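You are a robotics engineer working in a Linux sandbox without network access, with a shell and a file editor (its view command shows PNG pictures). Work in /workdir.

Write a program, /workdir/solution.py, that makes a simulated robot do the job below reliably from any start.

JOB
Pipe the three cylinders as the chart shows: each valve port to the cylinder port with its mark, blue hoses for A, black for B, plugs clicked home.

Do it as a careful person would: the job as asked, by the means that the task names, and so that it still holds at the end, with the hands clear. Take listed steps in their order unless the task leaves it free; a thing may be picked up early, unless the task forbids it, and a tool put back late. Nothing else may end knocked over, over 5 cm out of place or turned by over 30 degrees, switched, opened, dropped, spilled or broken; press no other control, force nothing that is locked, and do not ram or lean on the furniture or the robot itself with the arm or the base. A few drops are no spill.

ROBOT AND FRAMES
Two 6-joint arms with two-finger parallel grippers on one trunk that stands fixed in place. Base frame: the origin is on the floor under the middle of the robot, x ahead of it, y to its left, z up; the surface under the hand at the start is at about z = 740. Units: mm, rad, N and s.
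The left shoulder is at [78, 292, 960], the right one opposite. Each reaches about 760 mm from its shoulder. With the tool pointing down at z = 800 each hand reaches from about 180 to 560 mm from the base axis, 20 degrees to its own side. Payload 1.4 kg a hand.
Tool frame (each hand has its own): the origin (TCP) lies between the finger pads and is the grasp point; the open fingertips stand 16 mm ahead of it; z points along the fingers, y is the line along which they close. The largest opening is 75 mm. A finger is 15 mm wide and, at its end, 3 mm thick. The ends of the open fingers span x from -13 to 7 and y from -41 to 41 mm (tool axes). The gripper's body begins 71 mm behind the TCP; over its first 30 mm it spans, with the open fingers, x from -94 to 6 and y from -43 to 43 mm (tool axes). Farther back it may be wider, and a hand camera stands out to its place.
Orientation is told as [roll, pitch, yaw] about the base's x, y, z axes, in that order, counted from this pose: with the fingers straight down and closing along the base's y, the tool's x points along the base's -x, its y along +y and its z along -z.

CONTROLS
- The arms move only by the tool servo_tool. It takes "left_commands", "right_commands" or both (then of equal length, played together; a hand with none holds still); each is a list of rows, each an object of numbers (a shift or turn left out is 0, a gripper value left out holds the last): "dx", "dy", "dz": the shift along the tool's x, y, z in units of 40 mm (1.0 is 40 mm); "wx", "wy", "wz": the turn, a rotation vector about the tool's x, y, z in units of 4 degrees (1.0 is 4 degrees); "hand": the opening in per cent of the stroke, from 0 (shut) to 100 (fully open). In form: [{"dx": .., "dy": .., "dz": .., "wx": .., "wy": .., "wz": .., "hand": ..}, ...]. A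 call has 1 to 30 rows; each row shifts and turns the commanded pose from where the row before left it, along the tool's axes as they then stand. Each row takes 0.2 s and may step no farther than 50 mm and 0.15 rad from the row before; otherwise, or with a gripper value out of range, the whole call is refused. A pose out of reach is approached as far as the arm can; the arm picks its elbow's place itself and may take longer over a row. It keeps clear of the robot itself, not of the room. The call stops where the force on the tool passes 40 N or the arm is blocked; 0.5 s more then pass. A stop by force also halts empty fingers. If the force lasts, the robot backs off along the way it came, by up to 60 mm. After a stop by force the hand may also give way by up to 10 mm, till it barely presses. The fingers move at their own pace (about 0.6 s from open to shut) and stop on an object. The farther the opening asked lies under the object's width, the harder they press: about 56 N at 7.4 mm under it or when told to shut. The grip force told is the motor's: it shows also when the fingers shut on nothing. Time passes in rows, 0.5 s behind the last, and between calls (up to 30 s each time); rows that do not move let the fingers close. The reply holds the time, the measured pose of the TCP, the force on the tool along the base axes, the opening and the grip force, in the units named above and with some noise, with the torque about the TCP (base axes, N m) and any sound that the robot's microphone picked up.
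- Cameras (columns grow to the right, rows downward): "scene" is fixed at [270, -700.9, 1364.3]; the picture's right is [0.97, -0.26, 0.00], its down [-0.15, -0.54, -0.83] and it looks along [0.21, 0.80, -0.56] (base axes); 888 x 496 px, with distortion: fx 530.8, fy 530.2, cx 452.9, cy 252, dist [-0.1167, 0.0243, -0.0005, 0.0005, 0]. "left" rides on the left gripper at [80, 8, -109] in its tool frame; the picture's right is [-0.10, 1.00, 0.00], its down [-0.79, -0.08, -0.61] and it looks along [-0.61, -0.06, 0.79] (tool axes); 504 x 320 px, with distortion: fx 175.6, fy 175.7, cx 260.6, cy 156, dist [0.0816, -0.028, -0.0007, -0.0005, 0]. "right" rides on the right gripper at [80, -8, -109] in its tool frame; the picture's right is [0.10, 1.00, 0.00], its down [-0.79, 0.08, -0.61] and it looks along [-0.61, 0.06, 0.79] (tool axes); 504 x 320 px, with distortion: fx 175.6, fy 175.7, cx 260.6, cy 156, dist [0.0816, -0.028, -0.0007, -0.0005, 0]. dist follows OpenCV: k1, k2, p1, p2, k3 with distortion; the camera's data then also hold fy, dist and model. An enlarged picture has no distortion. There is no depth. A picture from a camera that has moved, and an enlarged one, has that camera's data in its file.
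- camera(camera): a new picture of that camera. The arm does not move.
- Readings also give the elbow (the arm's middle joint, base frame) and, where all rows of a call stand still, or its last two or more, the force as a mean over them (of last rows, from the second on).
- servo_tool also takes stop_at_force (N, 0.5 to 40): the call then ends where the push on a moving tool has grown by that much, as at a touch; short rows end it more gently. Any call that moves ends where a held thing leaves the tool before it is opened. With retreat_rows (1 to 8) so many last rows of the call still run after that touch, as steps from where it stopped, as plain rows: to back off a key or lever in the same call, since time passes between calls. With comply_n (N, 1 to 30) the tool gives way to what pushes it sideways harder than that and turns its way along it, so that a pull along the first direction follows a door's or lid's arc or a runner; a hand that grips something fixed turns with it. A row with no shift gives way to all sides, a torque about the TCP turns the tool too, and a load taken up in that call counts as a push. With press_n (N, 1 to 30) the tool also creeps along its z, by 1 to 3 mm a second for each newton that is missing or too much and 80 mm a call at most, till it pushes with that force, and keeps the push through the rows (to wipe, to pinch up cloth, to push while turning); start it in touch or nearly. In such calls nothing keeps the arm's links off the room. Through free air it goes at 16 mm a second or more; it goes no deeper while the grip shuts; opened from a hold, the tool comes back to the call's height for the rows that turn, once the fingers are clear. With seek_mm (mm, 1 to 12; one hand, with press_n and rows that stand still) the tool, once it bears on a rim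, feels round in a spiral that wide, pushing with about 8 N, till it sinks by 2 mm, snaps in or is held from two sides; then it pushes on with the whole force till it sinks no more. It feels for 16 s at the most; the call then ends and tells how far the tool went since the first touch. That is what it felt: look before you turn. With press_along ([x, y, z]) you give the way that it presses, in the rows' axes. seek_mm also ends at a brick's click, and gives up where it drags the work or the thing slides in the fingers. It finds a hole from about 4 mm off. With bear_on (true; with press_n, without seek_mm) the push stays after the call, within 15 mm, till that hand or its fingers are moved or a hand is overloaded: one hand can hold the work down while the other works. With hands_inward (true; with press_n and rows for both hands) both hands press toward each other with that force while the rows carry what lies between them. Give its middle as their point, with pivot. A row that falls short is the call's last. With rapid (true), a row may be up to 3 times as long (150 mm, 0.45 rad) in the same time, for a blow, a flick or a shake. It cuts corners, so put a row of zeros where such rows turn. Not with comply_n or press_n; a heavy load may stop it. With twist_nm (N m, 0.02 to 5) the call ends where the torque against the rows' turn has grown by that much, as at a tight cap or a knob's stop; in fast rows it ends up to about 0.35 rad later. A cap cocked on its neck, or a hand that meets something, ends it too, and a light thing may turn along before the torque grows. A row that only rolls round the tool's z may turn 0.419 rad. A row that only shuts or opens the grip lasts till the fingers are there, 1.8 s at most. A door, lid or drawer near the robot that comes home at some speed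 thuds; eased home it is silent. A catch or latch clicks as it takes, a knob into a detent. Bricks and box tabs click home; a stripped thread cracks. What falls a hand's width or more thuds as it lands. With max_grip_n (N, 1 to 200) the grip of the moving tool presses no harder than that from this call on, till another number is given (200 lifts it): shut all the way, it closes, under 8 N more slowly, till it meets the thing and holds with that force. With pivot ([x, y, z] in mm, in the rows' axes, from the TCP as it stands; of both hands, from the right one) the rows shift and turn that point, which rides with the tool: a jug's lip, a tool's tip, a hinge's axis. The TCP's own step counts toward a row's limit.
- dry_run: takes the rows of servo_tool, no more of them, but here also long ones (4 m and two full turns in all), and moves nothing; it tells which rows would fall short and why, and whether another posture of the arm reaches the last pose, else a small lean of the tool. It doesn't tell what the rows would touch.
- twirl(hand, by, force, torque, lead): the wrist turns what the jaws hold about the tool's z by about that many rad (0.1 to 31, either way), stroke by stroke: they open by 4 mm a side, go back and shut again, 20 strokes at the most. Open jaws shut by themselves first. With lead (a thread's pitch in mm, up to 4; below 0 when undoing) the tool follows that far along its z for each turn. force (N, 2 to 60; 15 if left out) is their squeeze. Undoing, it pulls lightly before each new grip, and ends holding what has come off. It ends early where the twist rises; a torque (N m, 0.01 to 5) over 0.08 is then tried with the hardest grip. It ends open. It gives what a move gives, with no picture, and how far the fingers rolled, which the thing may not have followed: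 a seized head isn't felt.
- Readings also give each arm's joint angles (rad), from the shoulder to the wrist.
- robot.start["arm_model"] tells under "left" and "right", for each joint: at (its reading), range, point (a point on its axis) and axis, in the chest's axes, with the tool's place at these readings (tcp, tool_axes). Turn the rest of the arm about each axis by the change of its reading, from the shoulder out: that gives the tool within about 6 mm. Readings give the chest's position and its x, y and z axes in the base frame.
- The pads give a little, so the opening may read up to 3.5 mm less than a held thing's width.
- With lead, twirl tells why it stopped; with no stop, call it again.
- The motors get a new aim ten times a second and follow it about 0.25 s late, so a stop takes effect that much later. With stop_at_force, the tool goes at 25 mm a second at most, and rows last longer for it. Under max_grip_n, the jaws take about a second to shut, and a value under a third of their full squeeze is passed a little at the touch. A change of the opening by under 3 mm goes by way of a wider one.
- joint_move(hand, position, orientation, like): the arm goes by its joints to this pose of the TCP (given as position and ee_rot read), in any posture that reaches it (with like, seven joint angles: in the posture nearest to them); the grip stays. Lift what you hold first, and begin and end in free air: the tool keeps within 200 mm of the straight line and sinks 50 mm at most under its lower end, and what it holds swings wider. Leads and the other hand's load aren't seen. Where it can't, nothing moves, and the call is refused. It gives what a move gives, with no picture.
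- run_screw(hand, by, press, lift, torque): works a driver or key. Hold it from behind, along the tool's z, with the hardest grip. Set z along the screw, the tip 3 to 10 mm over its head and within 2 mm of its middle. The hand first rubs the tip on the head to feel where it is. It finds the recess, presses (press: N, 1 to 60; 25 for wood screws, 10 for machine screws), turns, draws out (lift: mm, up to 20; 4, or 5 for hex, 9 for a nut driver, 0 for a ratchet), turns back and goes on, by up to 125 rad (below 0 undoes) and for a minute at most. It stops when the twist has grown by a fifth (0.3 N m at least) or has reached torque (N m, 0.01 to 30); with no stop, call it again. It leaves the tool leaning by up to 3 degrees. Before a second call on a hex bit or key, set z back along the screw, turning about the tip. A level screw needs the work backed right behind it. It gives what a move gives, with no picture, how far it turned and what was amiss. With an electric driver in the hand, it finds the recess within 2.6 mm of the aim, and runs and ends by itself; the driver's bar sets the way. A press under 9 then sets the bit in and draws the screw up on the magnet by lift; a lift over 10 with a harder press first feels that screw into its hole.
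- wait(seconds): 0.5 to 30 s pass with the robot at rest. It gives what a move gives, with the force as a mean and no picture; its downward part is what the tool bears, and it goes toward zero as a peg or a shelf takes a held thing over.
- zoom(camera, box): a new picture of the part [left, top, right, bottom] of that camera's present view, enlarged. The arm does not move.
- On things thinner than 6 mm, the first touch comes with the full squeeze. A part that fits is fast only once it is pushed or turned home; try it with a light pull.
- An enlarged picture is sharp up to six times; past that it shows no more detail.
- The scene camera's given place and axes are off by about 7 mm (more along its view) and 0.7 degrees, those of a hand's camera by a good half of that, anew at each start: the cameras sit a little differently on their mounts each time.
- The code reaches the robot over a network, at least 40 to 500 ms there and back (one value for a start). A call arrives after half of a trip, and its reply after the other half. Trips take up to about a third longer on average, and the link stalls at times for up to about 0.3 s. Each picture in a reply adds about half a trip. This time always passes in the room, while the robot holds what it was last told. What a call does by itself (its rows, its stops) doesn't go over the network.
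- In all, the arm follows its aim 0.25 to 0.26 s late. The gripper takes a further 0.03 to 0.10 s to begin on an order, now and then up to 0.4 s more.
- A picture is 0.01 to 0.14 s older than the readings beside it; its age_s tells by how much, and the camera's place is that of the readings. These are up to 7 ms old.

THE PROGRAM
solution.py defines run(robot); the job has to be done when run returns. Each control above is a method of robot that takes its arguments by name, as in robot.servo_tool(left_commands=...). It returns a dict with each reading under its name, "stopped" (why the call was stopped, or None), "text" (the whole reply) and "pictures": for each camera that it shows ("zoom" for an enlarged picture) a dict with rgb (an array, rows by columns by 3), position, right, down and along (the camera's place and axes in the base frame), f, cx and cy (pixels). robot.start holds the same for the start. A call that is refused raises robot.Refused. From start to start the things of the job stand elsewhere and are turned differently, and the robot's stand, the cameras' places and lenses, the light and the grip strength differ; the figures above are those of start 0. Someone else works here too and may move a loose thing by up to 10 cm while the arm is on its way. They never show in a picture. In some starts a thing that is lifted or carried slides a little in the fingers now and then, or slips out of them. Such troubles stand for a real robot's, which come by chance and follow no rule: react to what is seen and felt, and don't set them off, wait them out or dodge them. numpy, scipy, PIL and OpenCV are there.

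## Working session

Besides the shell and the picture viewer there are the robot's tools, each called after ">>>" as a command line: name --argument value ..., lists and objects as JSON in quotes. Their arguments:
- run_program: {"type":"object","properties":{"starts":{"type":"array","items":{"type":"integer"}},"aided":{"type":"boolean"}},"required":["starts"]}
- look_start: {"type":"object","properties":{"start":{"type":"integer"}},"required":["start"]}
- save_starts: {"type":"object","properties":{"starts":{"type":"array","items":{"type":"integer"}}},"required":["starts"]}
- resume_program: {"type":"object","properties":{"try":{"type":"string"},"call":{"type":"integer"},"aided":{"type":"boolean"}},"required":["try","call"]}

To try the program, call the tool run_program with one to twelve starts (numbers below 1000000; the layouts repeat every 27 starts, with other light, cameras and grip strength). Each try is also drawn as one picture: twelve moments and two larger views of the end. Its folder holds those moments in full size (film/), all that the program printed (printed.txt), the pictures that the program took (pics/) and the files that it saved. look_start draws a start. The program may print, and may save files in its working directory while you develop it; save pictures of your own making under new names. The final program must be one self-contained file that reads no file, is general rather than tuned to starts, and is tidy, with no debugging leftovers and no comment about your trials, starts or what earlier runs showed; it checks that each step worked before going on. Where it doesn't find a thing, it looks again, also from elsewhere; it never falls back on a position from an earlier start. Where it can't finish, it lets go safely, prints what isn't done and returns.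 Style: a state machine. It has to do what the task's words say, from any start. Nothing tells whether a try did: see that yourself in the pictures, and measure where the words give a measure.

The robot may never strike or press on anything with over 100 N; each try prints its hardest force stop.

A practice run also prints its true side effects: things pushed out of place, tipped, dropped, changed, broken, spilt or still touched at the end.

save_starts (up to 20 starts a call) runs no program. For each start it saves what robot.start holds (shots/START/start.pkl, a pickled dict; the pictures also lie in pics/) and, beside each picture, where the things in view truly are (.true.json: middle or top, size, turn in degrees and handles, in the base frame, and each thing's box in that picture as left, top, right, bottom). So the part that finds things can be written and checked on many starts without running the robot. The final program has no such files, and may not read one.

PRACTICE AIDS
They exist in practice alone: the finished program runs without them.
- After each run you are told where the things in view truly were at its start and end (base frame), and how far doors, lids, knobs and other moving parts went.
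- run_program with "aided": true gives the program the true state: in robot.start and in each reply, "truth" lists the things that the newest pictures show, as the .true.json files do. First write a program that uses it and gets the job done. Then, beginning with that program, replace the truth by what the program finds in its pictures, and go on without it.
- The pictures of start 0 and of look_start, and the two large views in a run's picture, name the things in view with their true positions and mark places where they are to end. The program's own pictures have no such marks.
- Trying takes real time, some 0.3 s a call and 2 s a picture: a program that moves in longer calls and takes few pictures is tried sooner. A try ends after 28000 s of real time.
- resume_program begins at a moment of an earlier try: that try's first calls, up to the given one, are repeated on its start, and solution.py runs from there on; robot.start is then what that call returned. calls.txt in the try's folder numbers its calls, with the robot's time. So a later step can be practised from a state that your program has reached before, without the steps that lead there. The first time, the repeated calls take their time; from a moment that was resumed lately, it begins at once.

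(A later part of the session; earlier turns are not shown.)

```bash
cd /workdir/dev; ls; wc -l src/*; cat src/e_table.py
```

```text
ba.py
ba2.py
ba3.py
base0.py
base1.py
build.py
dv.py
ed.py
fake.py
fm.py
fv.py
gs.py
held_data.py
hooks.py
hv.py
ins.py
kf.py
kf2.py
kf3.py
kin.py
lg
lib.py
lim.py
lv.py
mont.py
mv.py
one.py
pl.py
pre_ins.py
probe.py
r1.py
r2.py
sc.py
scene.py
src
src_bak1
src_bak2
src_bak3
src_bak4
st.py
sv.py
t1.py
t10.py
t11.py
t12.py
t13.py
t14.py
t15.py
t16.py
t17.py
t18.py
t19.py
t2.py
t20.py
t21.py
t22.py
t23.py
t24.py
t25.py
t26.py
t27.py
t28.py
t29.py
t3.py
t30.py
t31.py
t32.py
t33.py
t34.py
t35.py
t36.py
t37.py
t38.py
t39.py
t4.py
t40.py
t41.py
t5.py
t6.py
t7.py
t8.py
t9.py
   96 src/a_geom.py
  235 src/b_arm.py
  205 src/c_see.py
  155 src/d_rig.py
  289 src/e_table.py
  120 src/e_zplug.py
  308 src/f_plan.py
  404 src/g_job.py
 1812 total
# ---------------------------------------------------------------- the table: plugs and hoses

PLUG_HEIGHT = 8.0
HEX_END = 13.0
STEM_TIP = 27.0
BOOT_END = 22.0
HOSE_LENGTH = 413.0
TRACE_STEP = 5.0
NO_LINK = 40.0
UNLINKED = 10.0
SURE_LINK = 8.0


@dataclass(eq=False)
class Plug:
    """A loose plug: where the middle of its hexagon is, the way its stem points and how far it dips."""
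    colour: str
    place: np.ndarray
    heading: float
    score: float = 0.0
    height: float = PLUG_HEIGHT
    dip: float = 0.0

    def pose(self):
        return frame([*self.place, self.height], rotation(Z * self.heading) @ rotation(Y * self.dip))

    def point(self, along):
        return self.place + along * np.array([np.cos(self.heading), np.sin(self.heading)])

    def distances(self, places):
        """How far the places are from the plug's axis, between its boot and its stem."""
        local = (places - self.place) @ rotation(Z * self.heading)[:2, :2]
        return np.hypot(local[:, 0] - np.clip(local[:, 0], -BOOT_END, STEM_TIP - 6), local[:, 1])


def patch(along, across):
    return np.array([(x, y) for x in along for y in across], float)


def ramp(values, low, high):
    return np.clip((values - low) / (high - low), 0, 1)


class TableMap:
    """The table from above, a millimetre a pixel, sorted by colour into layers.
    Where several pictures show a spot, the first one counts."""

    PARTS = (('hose', 2.0, patch((-20, -18, -16, -14.5), (-3.5, 0, 3.5))),
             ('hose', 1.0, patch((-31, -28, -25), (-1, 1))),
             ('steel', 2.0, patch((-10, -5, 0, 5, 10), (-6, -3, 0, 3, 6))),
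             ('brass', 1.5, patch((17, 20, 23), (-1.8, 0, 1.8))),
             ('table', 0.6, patch((20, 24, 28), (-7, 7))),
             ('table', 0.5, patch((-8, 0, 8), (-13, 13))),
             ('table', 0.5, patch((-30, -26), (-7, 7))),
             ('table', 0.5, patch((32, 35), (-2, 2))))

    def __init__(self, views, low, high):
        self.low, self.eye = np.array(low, float), views[0][1][:3, 3]
        xs, ys = np.meshgrid(np.arange(low[0], high[0]), np.arange(low[1], high[1]), indexing='ij')
        points = np.dstack([xs, ys, np.full(xs.shape, PLUG_HEIGHT)])
        bare = (xs < -3) | (np.abs(ys) > 445)
        colour, self.known = np.ones(points.shape, np.float32), np.zeros(xs.shape, bool)
        for picture, camera in views:
            local = carried(inverse(camera), points)
            pixels = picture.pixels(local).astype(np.float32)
            shown = picture.shows(pixels, 1) & bare & (local[..., 2] > 20)
            if shown.any():
                tile = cv2.remap(picture.rgb, pixels, None, cv2.INTER_LINEAR) + 8
                fresh = shown & ~self.known
                colour[fresh] = tile[fresh] / np.median(tile[shown], axis=0)
                self.known |= shown
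        self.front = self.front_edge(np.log(colour))
        self.known &= xs > self.front + 2
        colour[~self.known] = 1.0
        small = np.clip(100 * colour[::2, ::2], 1, 255).astype(np.uint8)
        ground = cv2.resize(cv2.medianBlur(small, 31), xs.shape[::-1]).astype(np.float32) / 100
        self.known &= np.abs(np.log(ground)).max(2) < 0.7
        red, green, blue = cv2.split(np.log(colour / ground))
        light, cold = (red + green) / 2, blue - red
        hose = ramp(cold, 0.45, 0.85)
        thing = np.maximum(ramp(np.abs(light), 0.15, 0.4), ramp(np.abs(cold), 0.07, 0.17))
        self.layers = {'blue': hose, 'black': ramp(-light, 0.5, 0.9) * (1 - hose), 'table': 1 - thing,
                       'steel': thing * (1 - hose) * ramp(cold, -0.2, -0.05) * (1 - 0.6 * ramp(-light, 1.0, 1.4)),
                       'brass': np.maximum(ramp(-cold, 0.03, 0.18), 0.35 * thing * (1 - ramp(cold, 0.0, 0.12)))}
        for name in self.layers:
            self.layers[name][~self.known] = 0.7 if name == 'table' else 0.15

    def front_edge(self, colour):
        """The x at which the table ends towards the robot, or the map does."""
        alike = self.known & (np.abs(colour[..., 1]) < 0.4) & (np.abs(colour[..., 0] - colour[..., 2]) < 0.12)
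        bare_rows = alike.sum(1) > 0.2 * self.known.sum(1)
        beyond = np.flatnonzero(np.convolve(bare_rows, np.ones(12))[:int(max(-200 - self.low[0], 0))] == 0)
        return self.low[0] + beyond.max(initial=0)

    def sample(self, layer, places, outside=0.0):
        layer = self.layers[layer] if isinstance(layer, str) else layer
        index = np.moveaxis(places - self.low, -1, 0)
        return map_coordinates(layer, index, order=1, cval=outside)

    def plug_scores(self, colour, poses):
        """How much the map looks like a plug at each (x, y, heading), from 0 to 1."""
        along = np.c_[np.cos(poses[:, 2]), np.sin(poses[:, 2])][:, None]
        across = along[..., ::-1] * [-1, 1]
        total = 0.0
        for layer, weight, points in self.PARTS:
            places = poses[:, None, :2] + along * points[:, :1] + across * points[:, 1:]
            share = self.sample(colour if layer == 'hose' else layer, places).mean(1)
            floor = 0.3 if layer == 'table' else 0.05
            total = total + weight * np.log(floor + (1 - floor) * share)
        return np.exp(total / sum(part[1] for part in self.PARTS))

    def plugs(self, colour, random):
        """All that looks like a plug of this colour, the likeliest first."""
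        boots = np.argwhere(cv2.blur(self.layers[colour], (7, 7))[::2, ::2] > 0.62) * 2 + self.low
        if not len(boots):
            return []
        headings = np.tile(np.arange(36) * np.pi / 18, len(boots))
        ways = np.c_[np.cos(headings), np.sin(headings)]
        poses = np.c_[np.repeat(boots, 36, axis=0) + 17 * ways, headings]
        brass = cv2.blur(self.layers['brass'], (5, 5))
        poses = poses[self.sample(brass, poses[:, :2] + 20 * ways) > 0.08]
        scores, found = self.plug_scores(colour, poses), []
        while len(poses) and scores.max() > 0.25 and len(found) < 14:
            best = poses[scores.argmax()]
            for size in (2.0, 1.5, 1.0, 0.7):
                trials = best + random.normal(size=(150, 3)) * size * [1, 1, 0.05]
                best = trials[np.argsort(-self.plug_scores(colour, trials))[:10]].mean(0)
            apart = np.linalg.norm(poses[:, :2] - poses[scores.argmax(), :2], axis=1) > 11
            poses, scores = poses[apart], scores[apart]
            found.append(Plug(colour, best[:2], wrapped(best[2]), self.plug_scores(colour, best[None])[0]))
        return [plug for plug in found if plug.place[0] < -8]

    def centred(self, piece):
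        """A piece of hose, shifted sideways to where its hose shows."""
        shifts, across = np.arange(-30, 31), np.array([-np.sin(piece.heading), np.cos(piece.heading)])
        places = np.array([piece.point(along) for along in range(-9, 10, 3)]) + shifts[:, None, None] * across
        shares = np.convolve(self.sample(piece.colour, places).mean(1), np.ones(5) / 5, 'same')
        return replace(piece, place=piece.place + shifts[(shares - np.abs(shifts) / 120).argmax()] * across)

    def spot(self, point):
        """Where a point above the table shows on the map."""
        return (self.eye + (point - self.eye) * (self.eye[2] - PLUG_HEIGHT) / (self.eye[2] - point[2]))[:2]

    def outlet(self, end):
        """Where the hose leaves a loose plug, or the plug in a port, and the way it runs from there."""
        if isinstance(end, Plug):
            return np.r_[end.point(-BOOT_END), end.heading + np.pi]
        return np.r_[self.spot(carried(home_pose(end), -X * BOOT_END)), np.pi]

    def gaps(self, colour):
        """For each spot, what it costs to suppose that a hose of this colour passes there."""
        own = cv2.GaussianBlur(self.layers[colour], (0, 0), 1.0)
        likelihood = np.maximum(own, 0.25 * np.maximum(1 - self.layers['table'], ~self.known))
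        likelihood[:int(self.front + 3 - self.low[0])] = 0.75
        return -1.5 * np.log(0.01 + likelihood)


class Trace:
    """Every way that a hose may take on the map from one of its ends, in even steps. Each state is a
    place and a heading, with its cost over the best one of its step and the state that it came from."""

    TURNS = np.array([0, 0.06, -0.06, 0.14, -0.14, 0.26, -0.26, 0.45, -0.45])

    def __init__(self, table, colour, end):
        self.table, self.end, self.gaps = table, end, table.gaps(colour)
        bend = 1.5 * np.log(1 + (self.TURNS / 0.17) ** 2)
        states = table.outlet(end) + grid((-2, 0, 2), (-2, 0, 2), (-0.3, 0, 0.3))
        costs, earlier = np.zeros(len(states)), 0
        steps = [(states, costs, costs, np.full(len(states), -1))]
        for length in np.arange(TRACE_STEP, HOSE_LENGTH + 90, TRACE_STEP):
            parents = np.repeat(np.arange(len(states)), len(self.TURNS))
            headings = (states[:, 2:] + self.TURNS).ravel()
            ways = TRACE_STEP * np.c_[np.cos(headings), np.sin(headings)]
            places = states[parents, :2] + ways
            costs = (costs[:, None] + bend).ravel() + sum(
                table.sample(self.gaps, np.maximum(places - back * ways, table.low), outside=2.0) for back in (0, 0.5)) / 2
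            order = np.argsort(costs)
            cells = np.round(np.c_[places / 2, wrapped(headings) / 0.12])[order] @ [1e6, 1e3, 1]
            kept = order[np.sort(np.unique(cells, return_index=True)[1])[:900]]
            kept = kept[costs[kept] < costs.min() + NO_LINK]
            parents, earlier = parents[kept] + earlier, earlier + len(states)
            states, costs = np.c_[places, headings][kept], costs[kept] - costs.min()
            steps.append((states, costs, np.full(len(kept), length), parents))
        self.states, self.costs, self.lengths, self.parents = map(np.concatenate, zip(*steps))

    def route(self, index):
        indices = [index]
        while self.parents[indices[-1]] >= 0:
            indices.append(self.parents[indices[-1]])
        return self.states[indices[::-1], :2]

    def to(self, other):
        """How badly the map agrees with a hose to that other end, and its route."""
        loose = isinstance(self.end, Plug) and isinstance(other, Plug)
        expected, leeway = (HOSE_LENGTH, 8) if loose else (HOSE_LENGTH + 10, 18)
        miss = self.states - self.table.outlet(other)
        total = self.costs + (miss[:, :2] ** 2).sum(1) / 32 + 2 * wrapped(miss[:, 2] + np.pi) ** 2
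        total = total + np.hypot(1, (self.lengths - expected) / leeway) ** 2 / 2
        too_far = np.linalg.norm(miss[0, :2]) > expected + 2 * leeway
        return min(total.min(), NO_LINK) + NO_LINK * too_far, self.route(total.argmin())

    def onward(self):
        """The likeliest route, as far as the hose shows on the table."""
        route = self.route((self.costs + np.abs(self.lengths - HOSE_LENGTH + 40)).argmin())
        faint = np.convolve(self.table.sample(self.gaps, route, outside=2.0) > 0.9, np.ones(9), 'valid') == 9
        return route[:next((k for k in np.flatnonzero(faint) if k > 12), len(route))]


@dataclass(eq=False)
class Hose:
    """A hose's ends (a loose plug, a port, or None if it is not found), its route on the map, and
    by what margin the ends belong together."""
    ends: tuple
    route: np.ndarray
    margin: float = 0.0

    def reversed(self):
        return Hose(self.ends[::-1], self.route[::-1], self.margin)

    def holds(self, thing):
        """Whether this plug, or piece of hose, is part of the hose."""
        return (any(likeness(thing, end) > 0.95 for end in self.ends)
                or (self.route == thing.place).all(1).any())


def home_pose(port):
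    """The pose of a plug that is home in the port."""
    return frame(PORTS[port] - X * HEX_END)


def pairings(indices, single):
    """Every way to pair the indices off that leaves at most so many single."""
    if len(indices) < 2:
        return [[]] if len(indices) <= single else []
    first, rest = indices[0], indices[1:]
    return (pairings(rest, single - 1) if single else []) + [
        [(first, other)] + pairs for other in rest for pairs in pairings([k for k in rest if k != other], single)]


def best_pairs(costs, unseen):
    """The likeliest pairing of the ends in sight, each pair with how much worse the best one without it is."""
    options = sorted((sum(costs[pair] - UNLINKED for pair in pairs), pairs)
                     for pairs in pairings(list(range(len(costs))), unseen))
    least, best = options[0]
    return [(*pair, next((cost - least for cost, pairs in options if pair not in pairs), NO_LINK)) for pair in best]


def likeness(one, other):
    """From 0 to 1: how nearly two ends lie alike."""
    if isinstance(one, Plug) and isinstance(other, Plug):
        apart = np.hypot(np.linalg.norm(one.place - other.place), 25 * wrapped(one.heading - other.heading))
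        return (one.colour == other.colour) / (1 + (apart / 40) ** 2)
    return float(one == other)


def find_hoses(tables, colour, ends, unseen, earlier):
    """Joins the ends of one colour into hoses, by the maps and by which ends belonged together earlier."""
    traces = [[Trace(table, colour, end) for end in ends] for table in tables]
    costs, routes = np.full((len(ends), len(ends)), np.inf), {}
    for row in traces:
        for i, j in combinations(range(len(ends)), 2):
            (there, route), (back, return_route) = row[i].to(ends[j]), row[j].to(ends[i])
            if (there + back) / 2 < costs[i, j]:
                costs[i, j], routes[i, j] = (there + back) / 2, route if there < back else return_route[::-1]
    fitted = np.array([not isinstance(end, Plug) for end in ends], bool)
    for hose in earlier:
        first, second = (np.array([likeness(old, end) for end in ends]) for old in hose.ends)
        others = fitted & (first + second == 0)
        known = np.outer(first, second) - np.outer(others, np.maximum(first, second) ** 2)
        costs = costs - (known + known.T) * min(hose.margin, 15)
    hoses = [Hose((ends[i], ends[j]), routes[i, j], margin) for i, j, margin in best_pairs(costs, unseen)
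             if margin > SURE_LINK or isinstance(ends[i], Plug) and isinstance(ends[j], Plug)]
    return hoses + [Hose((end, None), trace.onward()) for end, trace in zip(ends, traces[0])
                    if not any(end in hose.ends for hose in hoses)]


def remembered(hoses, earlier):
    """The hoses with both ends found, and those of the earlier ones that they say nothing about."""
    whole = [hose for hose in hoses if hose.ends[1] is not None]
    return whole + [old for old in earlier if all(
        likeness(end, other) < 0.7 for end in old.ends for hose in whole for other in hose.ends)]


def stands_apart(plug, others):
    """Whether the plug does not mostly lie within one of the others."""
    spine = np.array([plug.point(along) for along in np.linspace(-BOOT_END, HEX_END, 8)])
    return all((other.distances(spine) < 10.5).mean() < 0.5 for other in others)
```

```bash
cd /workdir/dev; cat src/f_plan.py
```

```text
# ---------------------------------------------------------------- room to move, grasps and plans

TILT = np.radians(30)
FINGERTIP_DROP = 17.2
BEHIND_MIDDLE = 8.0
HOVER = 90.0
HOSE_REACH = 385.0
HANGING = 520.0
TOWING = 110.0
TOWING_ARC = ((15, 485), (120, 465), (260, 415), (400, 315), (520, 170))
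HANDOVER = 10.0
AWKWARD = 22.0
OPEN_TABLE = np.array([(-200, -480), (-85, 480)])
RIG_BOXES = [((0, -439, 0), (104, 439, 11)), ((0, -115, 0), (60, 115, 76)), ((20, -115, 0), (60, 115, 96)),
             ((0, 186, 0), (34, 440, 76)), ((0, -440, 0), (34, -186, 76)), ((50, -130, 0), (84, 130, 154))]
GRASP_ANGLES = [(0, 0), (12, 0), (24, 0), (0, 12), (12, 12), (-12, 12), (0, 22), (12, 22), (-12, 22), (24, 12)]


@lru_cache
def gripper_points(opening):
    """Points on the fingers, the body and the camera, in the tool's frame."""
    depths = np.linspace(-13, 71, 11)
    fronts = np.interp(depths, (-16, 4, 20, 33, 41, 46), (-2, -18, -33, -52, -74, -93))
    widths = opening / 2 + np.interp(depths, (-14, 14, 30, 50, 70), (2, 7, 12, 20, 25))
    fingers = [grid(np.linspace(front, 7, 6), (-width, width), [-depth])
               for depth, front, width in zip(depths, fronts, widths)]
    return np.vstack([*fingers, grid(np.linspace(-94, 6, 8), np.linspace(-43, 43, 6), (-71, -101)),
                      grid(np.linspace(60, 105, 4), np.linspace(-30, 30, 5), (-100, -135))])


class Room:
    """What the gripper has to keep clear of: the rig, the plugs in it and the robot's own foot."""

    def __init__(self, plugged):
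        sticking_out = [(mouth - [BOOT_END + HEX_END if port in plugged else 0, 9, 9], mouth + [FITTING, 9, 9])
                        for port, mouth in PORTS.items()]
        self.low, self.high = np.array(RIG_BOXES + sticking_out, float).transpose(1, 0, 2)

    def clearance(self, arm, pose, opening):
        points = carried(pose, gripper_points(round(opening)))
        outside = np.maximum(np.maximum(self.low - points[:, None], points[:, None] - self.high), 0)
        return np.sqrt((outside ** 2).sum(-1).min())

    @staticmethod
    def clear_of_foot(arm, pose):
        points = carried(arm.rig() @ pose, [(0, 0, -110), (80, 0, -109)])
        return np.all((points[:, 0] + np.minimum(np.abs(points[:, 1]), 300) / 15 > (241, 203)) | (points[:, 2] > 895))

    def admits(self, arm, poses, opening, margin=3.5):
        """Whether the gripper has room in all these poses, and the arm reaches the first and the last."""
        return (all(self.clear_of_foot(arm, pose) and self.clearance(arm, pose, opening) > margin for pose in poses)
                and all(arm.solve(pose) is not None for pose in (poses[0], poses[-1])))


@dataclass(eq=False)
class Grasp:
    """A way to take a plug from the table: the tool swung off the plug's heading and leant sideways."""
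    arm: Arm
    plug: Plug
    swing: float = 0.0
    lean: float = 0.0
    cost: float = 0.0

    def opening(self):
        return 27 + 24 * abs(np.sin(self.swing)) - 8 * abs(self.lean)

    def rise(self, opening):
        """How far the TCP stands over the plug's axis when the lower fingertip touches the table."""
        return FINGERTIP_DROP + ((opening / 2 + 2) * abs(np.sin(self.lean)) - PLUG_HEIGHT) / np.cos(self.lean)

    def dip(self):
        """As much of the plug's dip as the tool follows."""
        return np.clip(self.plug.dip * np.cos(self.swing), -0.24, 0.16)

    def pose(self, height=0.0):
        axes = rotation(Z * (self.plug.heading + self.swing)) @ rotation(X * self.lean)
        dipped, behind = axes @ rotation(Y * self.dip()), BEHIND_MIDDLE - 8 * abs(np.sin(self.swing)) - 6 * abs(self.lean)
        place = self.plug.pose()[:3, 3] + dipped @ [-behind, 0, self.rise(self.opening())] + height * axes[:, 2]
        return frame(place, dipped @ tool_axes(0, TILT))

    def held(self):
        """The plug's pose in the tool's frame, once the fingers have lined it up."""
        plug = level_frame((BEHIND_MIDDLE, 0, -self.rise(16)), 0 if self.forward() else np.pi)
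        return frame(axes=tool_axes(0, TILT).T @ rotation(-Y * self.dip())) @ plug @ frame(axes=rotation(Y * self.plug.dip))

    def forward(self):
        return np.cos(self.swing) > 0

    def at(self, spot):
        """The same hold on the plug, lying on that spot."""
        return Grasp(self.arm, spot, 0 if self.forward() else np.pi)

    def fits(self, room):
        return room.admits(self.arm, [self.pose(height) for height in (0, 20, 40, 65, HOVER)], self.opening())


def insertion(arm, port, held, room):
    """The plug's pose at home in the port, rolled as the arm needs it; None if the arm can't get there."""
    for roll in np.radians([0, -12, 12, -24, 24]):
        home = home_pose(port) @ frame(axes=rotation(X * roll))
        if room.admits(arm, [shifted(home, -X * gap) @ inverse(held) for gap in (-2, 20, 45)], 26, margin=1.0):
            return home
    return None


def open_ports(plugged):
    """The ports that may come next. A begun hose is finished first; the hoses of the upper
    cylinder come last, as they hang in front of the valve block."""
    left = [port for port in PORTS if port not in plugged]
    lower = [port for port in left if port[1][0] != '2']
    begun = [port for port in lower if other_port(port) in plugged]
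    return begun or lower or [port for port in left if port[0] == 'valve'] or left


def landing_spots(port):
    """Where the far plug of a hose that begins at this port may lie: towards its other port, so that
    the hose need not cross itself."""
    side = np.sign(PORTS[other_port(port)][1] - PORTS[port][1])
    return [Plug(colour_of(port), np.array([x, PORTS[port][1] + side * span]), side * np.pi / 2)
            for x, span in ((-105, 365), (-125, 330), (-130, 365), (-90, 330), (-160, 365), (-160, 330))]


def hoisted(grasp, point, direction):
    """The tool's pose that holds the plug at this point, its stem as near to the direction as the arm can; or None."""
    way = point - carried(inverse(grasp.arm.rig()), grasp.arm.chain.points[0])
    options = []
    for swing, pitch in np.radians(grid(np.arange(-60, 61, 15), np.arange(10, 91, 15))):
        axes = rotation(Z * (np.arctan2(way[1], way[0]) + swing)) @ rotation(-Y * pitch)
        options.append((np.linalg.norm(axes[:, 0] - unit(direction)) + 0.3 * abs(swing), axes))
    poses = (frame(point, axes) @ inverse(grasp.held()) for _, axes in sorted(options, key=lambda option: option[0])[:20])
    return next((pose for pose in poses if grasp.arm.solve(pose) is not None), None)


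def hoisting(grasp, landing):
    """The tool's poses that draw a hose out until it hangs free beyond the landing, and those that then tow
    its far plug there, the hose taut, since slack would push the plug away. None if one is out of reach."""
    start, top = np.r_[grasp.plug.place, 0], np.r_[landing.point(TOWING), 0]
    way = np.r_[landing.point(-1) - landing.place, 0]
    if np.cos(grasp.plug.heading - landing.heading) > 0.3:
        first = (start + top) / 2 - 40 * way + 190 * Z, 0.5 * Z - way
    else:
        first = np.clip(start, (-170, -480, 0), (-70, 480, 0)) + HANGING * Z, Z
    stops = [first, (top + HANGING * Z, Z)] + [(top + s * way + z * Z, s * way + z * Z) for s, z in TOWING_ARC]
    poses = [hoisted(grasp, *stop) for stop in stops]
    return None if any(pose is None for pose in poses) else (poses[:2], poses[2:])


@dataclass
class Move:
    """What to take, and the port to put it into or else the spot to lay it down on. The first plug
    of a hose has a landing for the other one. With no port, it is the hose itself that is taken."""
    grasp: Grasp
    port: tuple
    spot: Plug = None
    landing: Plug = None
    cost: float = 0.0


class Planner:
    """Chooses the next move from one look at the table."""

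    def __init__(self, arms, plugged, table, plugs, hoses, misses):
        self.arms, self.plugged, self.table, self.plugs, self.misses = arms, plugged, table, plugs, misses
        self.room, self.hoses = Room(plugged), hoses
        self.grasp, self.landings, self.takers = (lru_cache(None)(f) for f in (self.grasp, self.landings, self.takers))
        self.loops = [Trace(table, colour_of(port), port).to(other_port(port))[1]
                      for port in plugged if port[0] == 'valve' and other_port(port) in plugged]
        self.hose_layer = np.maximum(table.layers['blue'], table.layers['black'])
        self.crowd = cv2.GaussianBlur(np.maximum(self.hose_layer, (1 - table.layers['table']) ** 4), (0, 0), 18)

    def crowding(self, place):
        """What it costs to leave a plug here, among other things or away from the open table."""
        return 70 * self.table.sample(self.crowd, place[None])[0] + np.linalg.norm(place - np.clip(place, *OPEN_TABLE)) / 5

    def clutter(self, plug):
        """What it costs that other plugs or hoses lie where the fingers come down, or would be pinched too."""
        axes = rotation(Z * plug.heading)[:2, :2]
        places = plug.place + patch(np.arange(-10, 9, 3), (-16, -14, -12, 12, 14, 16)) @ axes.T
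        taken = self.table.sample(self.hose_layer, places, outside=1.0)
        for other in self.plugs:
            if np.linalg.norm(other.place - plug.place) > 5:
                taken = np.maximum(taken, other.distances(places) < 8)
        foreign = [hose.route for hose in self.hoses if not hose.holds(plug)] + self.loops
        gaps = [np.linalg.norm(np.maximum(np.abs((route - plug.place) @ axes + [3, 0]) - [10, 0], 0), axis=1).min()
                for route in foreign]
        return 8 * np.sort(taken)[-4:].mean() + np.interp(min(gaps, default=99), (9, 15), (AWKWARD + 4, 0))

    def grasp(self, plug, arm, backward=False):
        """The arm's best way to take the plug, or None."""
        stretch = max(-arm.sign * carried(arm.rig(), [*plug.place, 0])[1], 0) / 60
        base = self.clutter(plug) + stretch
        options = [Grasp(arm, plug, side * swing + np.pi * backward, side * lean, base + 6 * abs(swing) + 18 * lean)
                   for swing, lean in np.radians(GRASP_ANGLES) for side in (1, -1)]
        for option in options:
            option.cost += sum(3 + 4 * (miss.arm is arm and (miss.swing, miss.lean) == (option.swing, option.lean))
                               for miss in self.misses if np.linalg.norm(miss.plug.place - plug.place) < 15)
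        return next((o for o in sorted(options, key=lambda option: option.cost) if o.fits(self.room)), None)

    def takers(self, port):
        """The arms that can put a plug into the port and, if it is a hose's first, lay the hose out before that."""
        middle = Plug(colour_of(port), np.array([-130, PORTS[port][1]]), 0)
        return [arm for arm in self.arms if insertion(arm, port, Grasp(arm, middle).held(), self.room) is not None and (
            other_port(port) in self.plugged or any(hoisting(Grasp(arm, middle), spot) for spot in landing_spots(port)[:2]))]

    def landings(self, port):
        """Spots for the far plug of a hose that begins at this port, each with its cost; the best first."""
        options, far_port = [], other_port(port)
        for rank, spot in enumerate(landing_spots(port)):
            grasps = (Grasp(arm, replace(spot, heading=spot.heading + turn)) for arm in self.arms for turn in (-0.2, 0.2))
            handy = sum(grasp.fits(self.room) and insertion(grasp.arm, far_port, grasp.held(), self.room) is not None
                        for grasp in grasps)
            alike = sum(likeness(spot, plug) for plug in self.plugs)
            options.append((self.crowding(spot.place) + 4 * max(2 - handy, 0) + 5 * alike + rank / 2, spot))
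        return sorted(options, key=lambda option: option[0])

    def spots(self, plug, port):
        """Clear spots, the best first, from which an arm could take the plug straight to the port."""
        anchor = home_pose(other_port(port))[:2, 3] if other_port(port) in self.plugged else None
        options = []
        for place in grid((-110.0, -135, -160, -185), np.arange(-360, 361, 30)):
            detour = np.linalg.norm(place - plug.place)
            if detour > 30 and (anchor is None or np.linalg.norm(place - anchor) < HOSE_REACH):
                cost = self.crowding(place) + detour / 80 + abs(place[1] - PORTS[port][1]) / 200
                options += [(cost + abs(heading) / 2 + abs(wrapped(heading - plug.heading)), Plug(plug.colour, place, heading))
                            for heading in np.radians([0, -35, 35, -70, 70, -100, 100])]
        return (spot for _, spot in sorted(options, key=lambda option: option[0])[:250]
                if any(Grasp(arm, spot).fits(self.room) for arm in self.takers(port)))

    def handover(self, plug, port, grasps=None):
        """A move that lays the plug down where an arm can take it on to the port, or None."""
        grasps = grasps or [self.grasp(plug, arm, backward) for backward in (False, True) for arm in self.arms]
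        grasps = sorted(filter(None, grasps), key=lambda grasp: grasp.cost + 5 * (not grasp.forward()))
        for spot in self.spots(plug, port) if grasps else ():
            for grasp in grasps:
                if grasp.at(spot).fits(self.room):
                    return Move(grasp, port, spot, cost=HANDOVER + grasp.cost)
        return None

    def direct(self, plug, port):
        """The best move that takes the plug straight to the port, or None."""
        for grasp in sorted(filter(None, (self.grasp(plug, arm) for arm in self.takers(port))), key=lambda g: g.cost):
            if other_port(port) in self.plugged:
                return Move(grasp, port, cost=grasp.cost)
            for cost, spot in self.landings(port):
                if hoisting(grasp, spot) is not None:
                    doubling = 4 * (1 - np.cos(plug.heading - spot.heading))
                    return Move(grasp, port, landing=spot, cost=grasp.cost + doubling + cost - self.landings(port)[0][0])
        return None

    def outlook(self, hose, port):
        """What it costs, beyond the move itself, to begin this hose at this port. Hoses on top of others go first,
        then those that could be pushed off the table, then those that plugs in the ports would hide."""
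        own, burden = self.table.sample(colour_of(port), hose.route), 0
        for other in self.hoses:
            crossing = np.linalg.norm(hose.route[:, None] - other.route, axis=2).min(1) < 3.5
            burden += not other.holds(hose.ends[0]) and (own[crossing] < 0.35).any()
        depths = [end.place[0] for end in hose.ends if end is not None]
        urgency = max(ramp(-min(depths), 180, 230), 0.8 * ramp(max(depths), -90, -30))
        hidden = sum(other not in hose.ends and other.place[0] > -85 and abs(other.place[1] - PORTS[end][1]) < 90
                     for other in self.plugs for end in (port, other_port(port)))
        return self.landings(port)[0][0] + 14 * burden + 10 * (1 - urgency) + 2 * hidden

    def drag(self, hose):
        """A move that takes the hose itself and draws its far end out into the open, or None."""
        (near, far), route, options = hose.ends, hose.route, []
        anchor = None if isinstance(near, Plug) else carried(home_pose(near), -X * BOOT_END)
        hidden = max(HOSE_LENGTH - distances_along(route)[-1], 0) * unit(route[-1] - route[-4])
        end = route[-1] + hidden if far is None else far.place
        for k in range(8 if anchor is None else 20, len(route) - 3, 3):
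            way, length = route[k + 2] - route[k - 2], k * TRACE_STEP
            piece = Plug(near.colour if anchor is None else colour_of(near), route[k], np.arctan2(way[1], way[0]))
            if route[k, 0] < self.table.front + 15 or self.table.sample(piece.colour, route[k - 1:k + 2]).mean() < 0.4:
                continue
            for place in grid((-90, -140, -190), route[k, 1] + np.arange(-320, 321, 40)):
                drawn = place + unit(end - place) * min(np.linalg.norm(end - place), HOSE_LENGTH - length + BOOT_END)
                in_reach = anchor is None or np.linalg.norm([*place, 60] - anchor) < length - 25
                if in_reach and np.linalg.norm(drawn - end) > 50:
                    options.append((self.crowding(drawn) + np.linalg.norm(place - route[k]) / 60, piece, place))
        best = None
        for cost, piece, place in sorted(options, key=lambda option: option[0])[:400]:
            spot = replace(piece, place=place)
            for grasp in (self.grasp(piece, arm, backward) for arm in self.arms for backward in (False, True)
                          if best is None or cost + self.clutter(piece) < best.cost):
                if grasp and (best is None or cost + grasp.cost < best.cost) and replace(grasp, plug=spot).fits(self.room):
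                    best = Move(grasp, None, spot, cost=cost + grasp.cost)
        return best

    def choose(self, may_drag):
        """The cheapest move, or None if there is none."""
        hoses, ports = self.hoses + [hose.reversed() for hose in self.hoses], open_ports(self.plugged)
        begun = [hose for hose in hoses if hose.ends[0] in [other_port(port) for port in ports]]
        loose = [hose for hose in hoses if isinstance(hose.ends[0], Plug) and not isinstance(hose.ends[1], tuple)]
        loose = [(hose, port) for hose in loose for port in ports
                 if hose.ends[0].colour == colour_of(port) and other_port(port) not in self.plugged and self.takers(port)]
        wishes = [(0, hose.ends[1], other_port(hose.ends[0])) for hose in begun if hose.ends[1] is not None]
        wishes += [(self.outlook(hose, port), hose.ends[0], port) for hose, port in loose]
        best = Move(None, None, cost=np.inf)
        for manner, least in ((self.direct, 0), (self.handover, HANDOVER)):
            for cost, plug, port in sorted(wishes, key=lambda wish: wish[0]):
                move = manner(plug, port) if cost + least + self.clutter(plug) < best.cost else None
                if move is not None and cost + move.cost < best.cost:
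                    best = replace(move, cost=cost + move.cost)
        if may_drag if best.grasp is None else best.grasp.cost > AWKWARD:
            drags = filter(None, map(self.drag, begun or {hose for hose, _ in loose}))
            best = min(drags, key=lambda move: move.cost, default=best)
        return best if best.grasp else None
```

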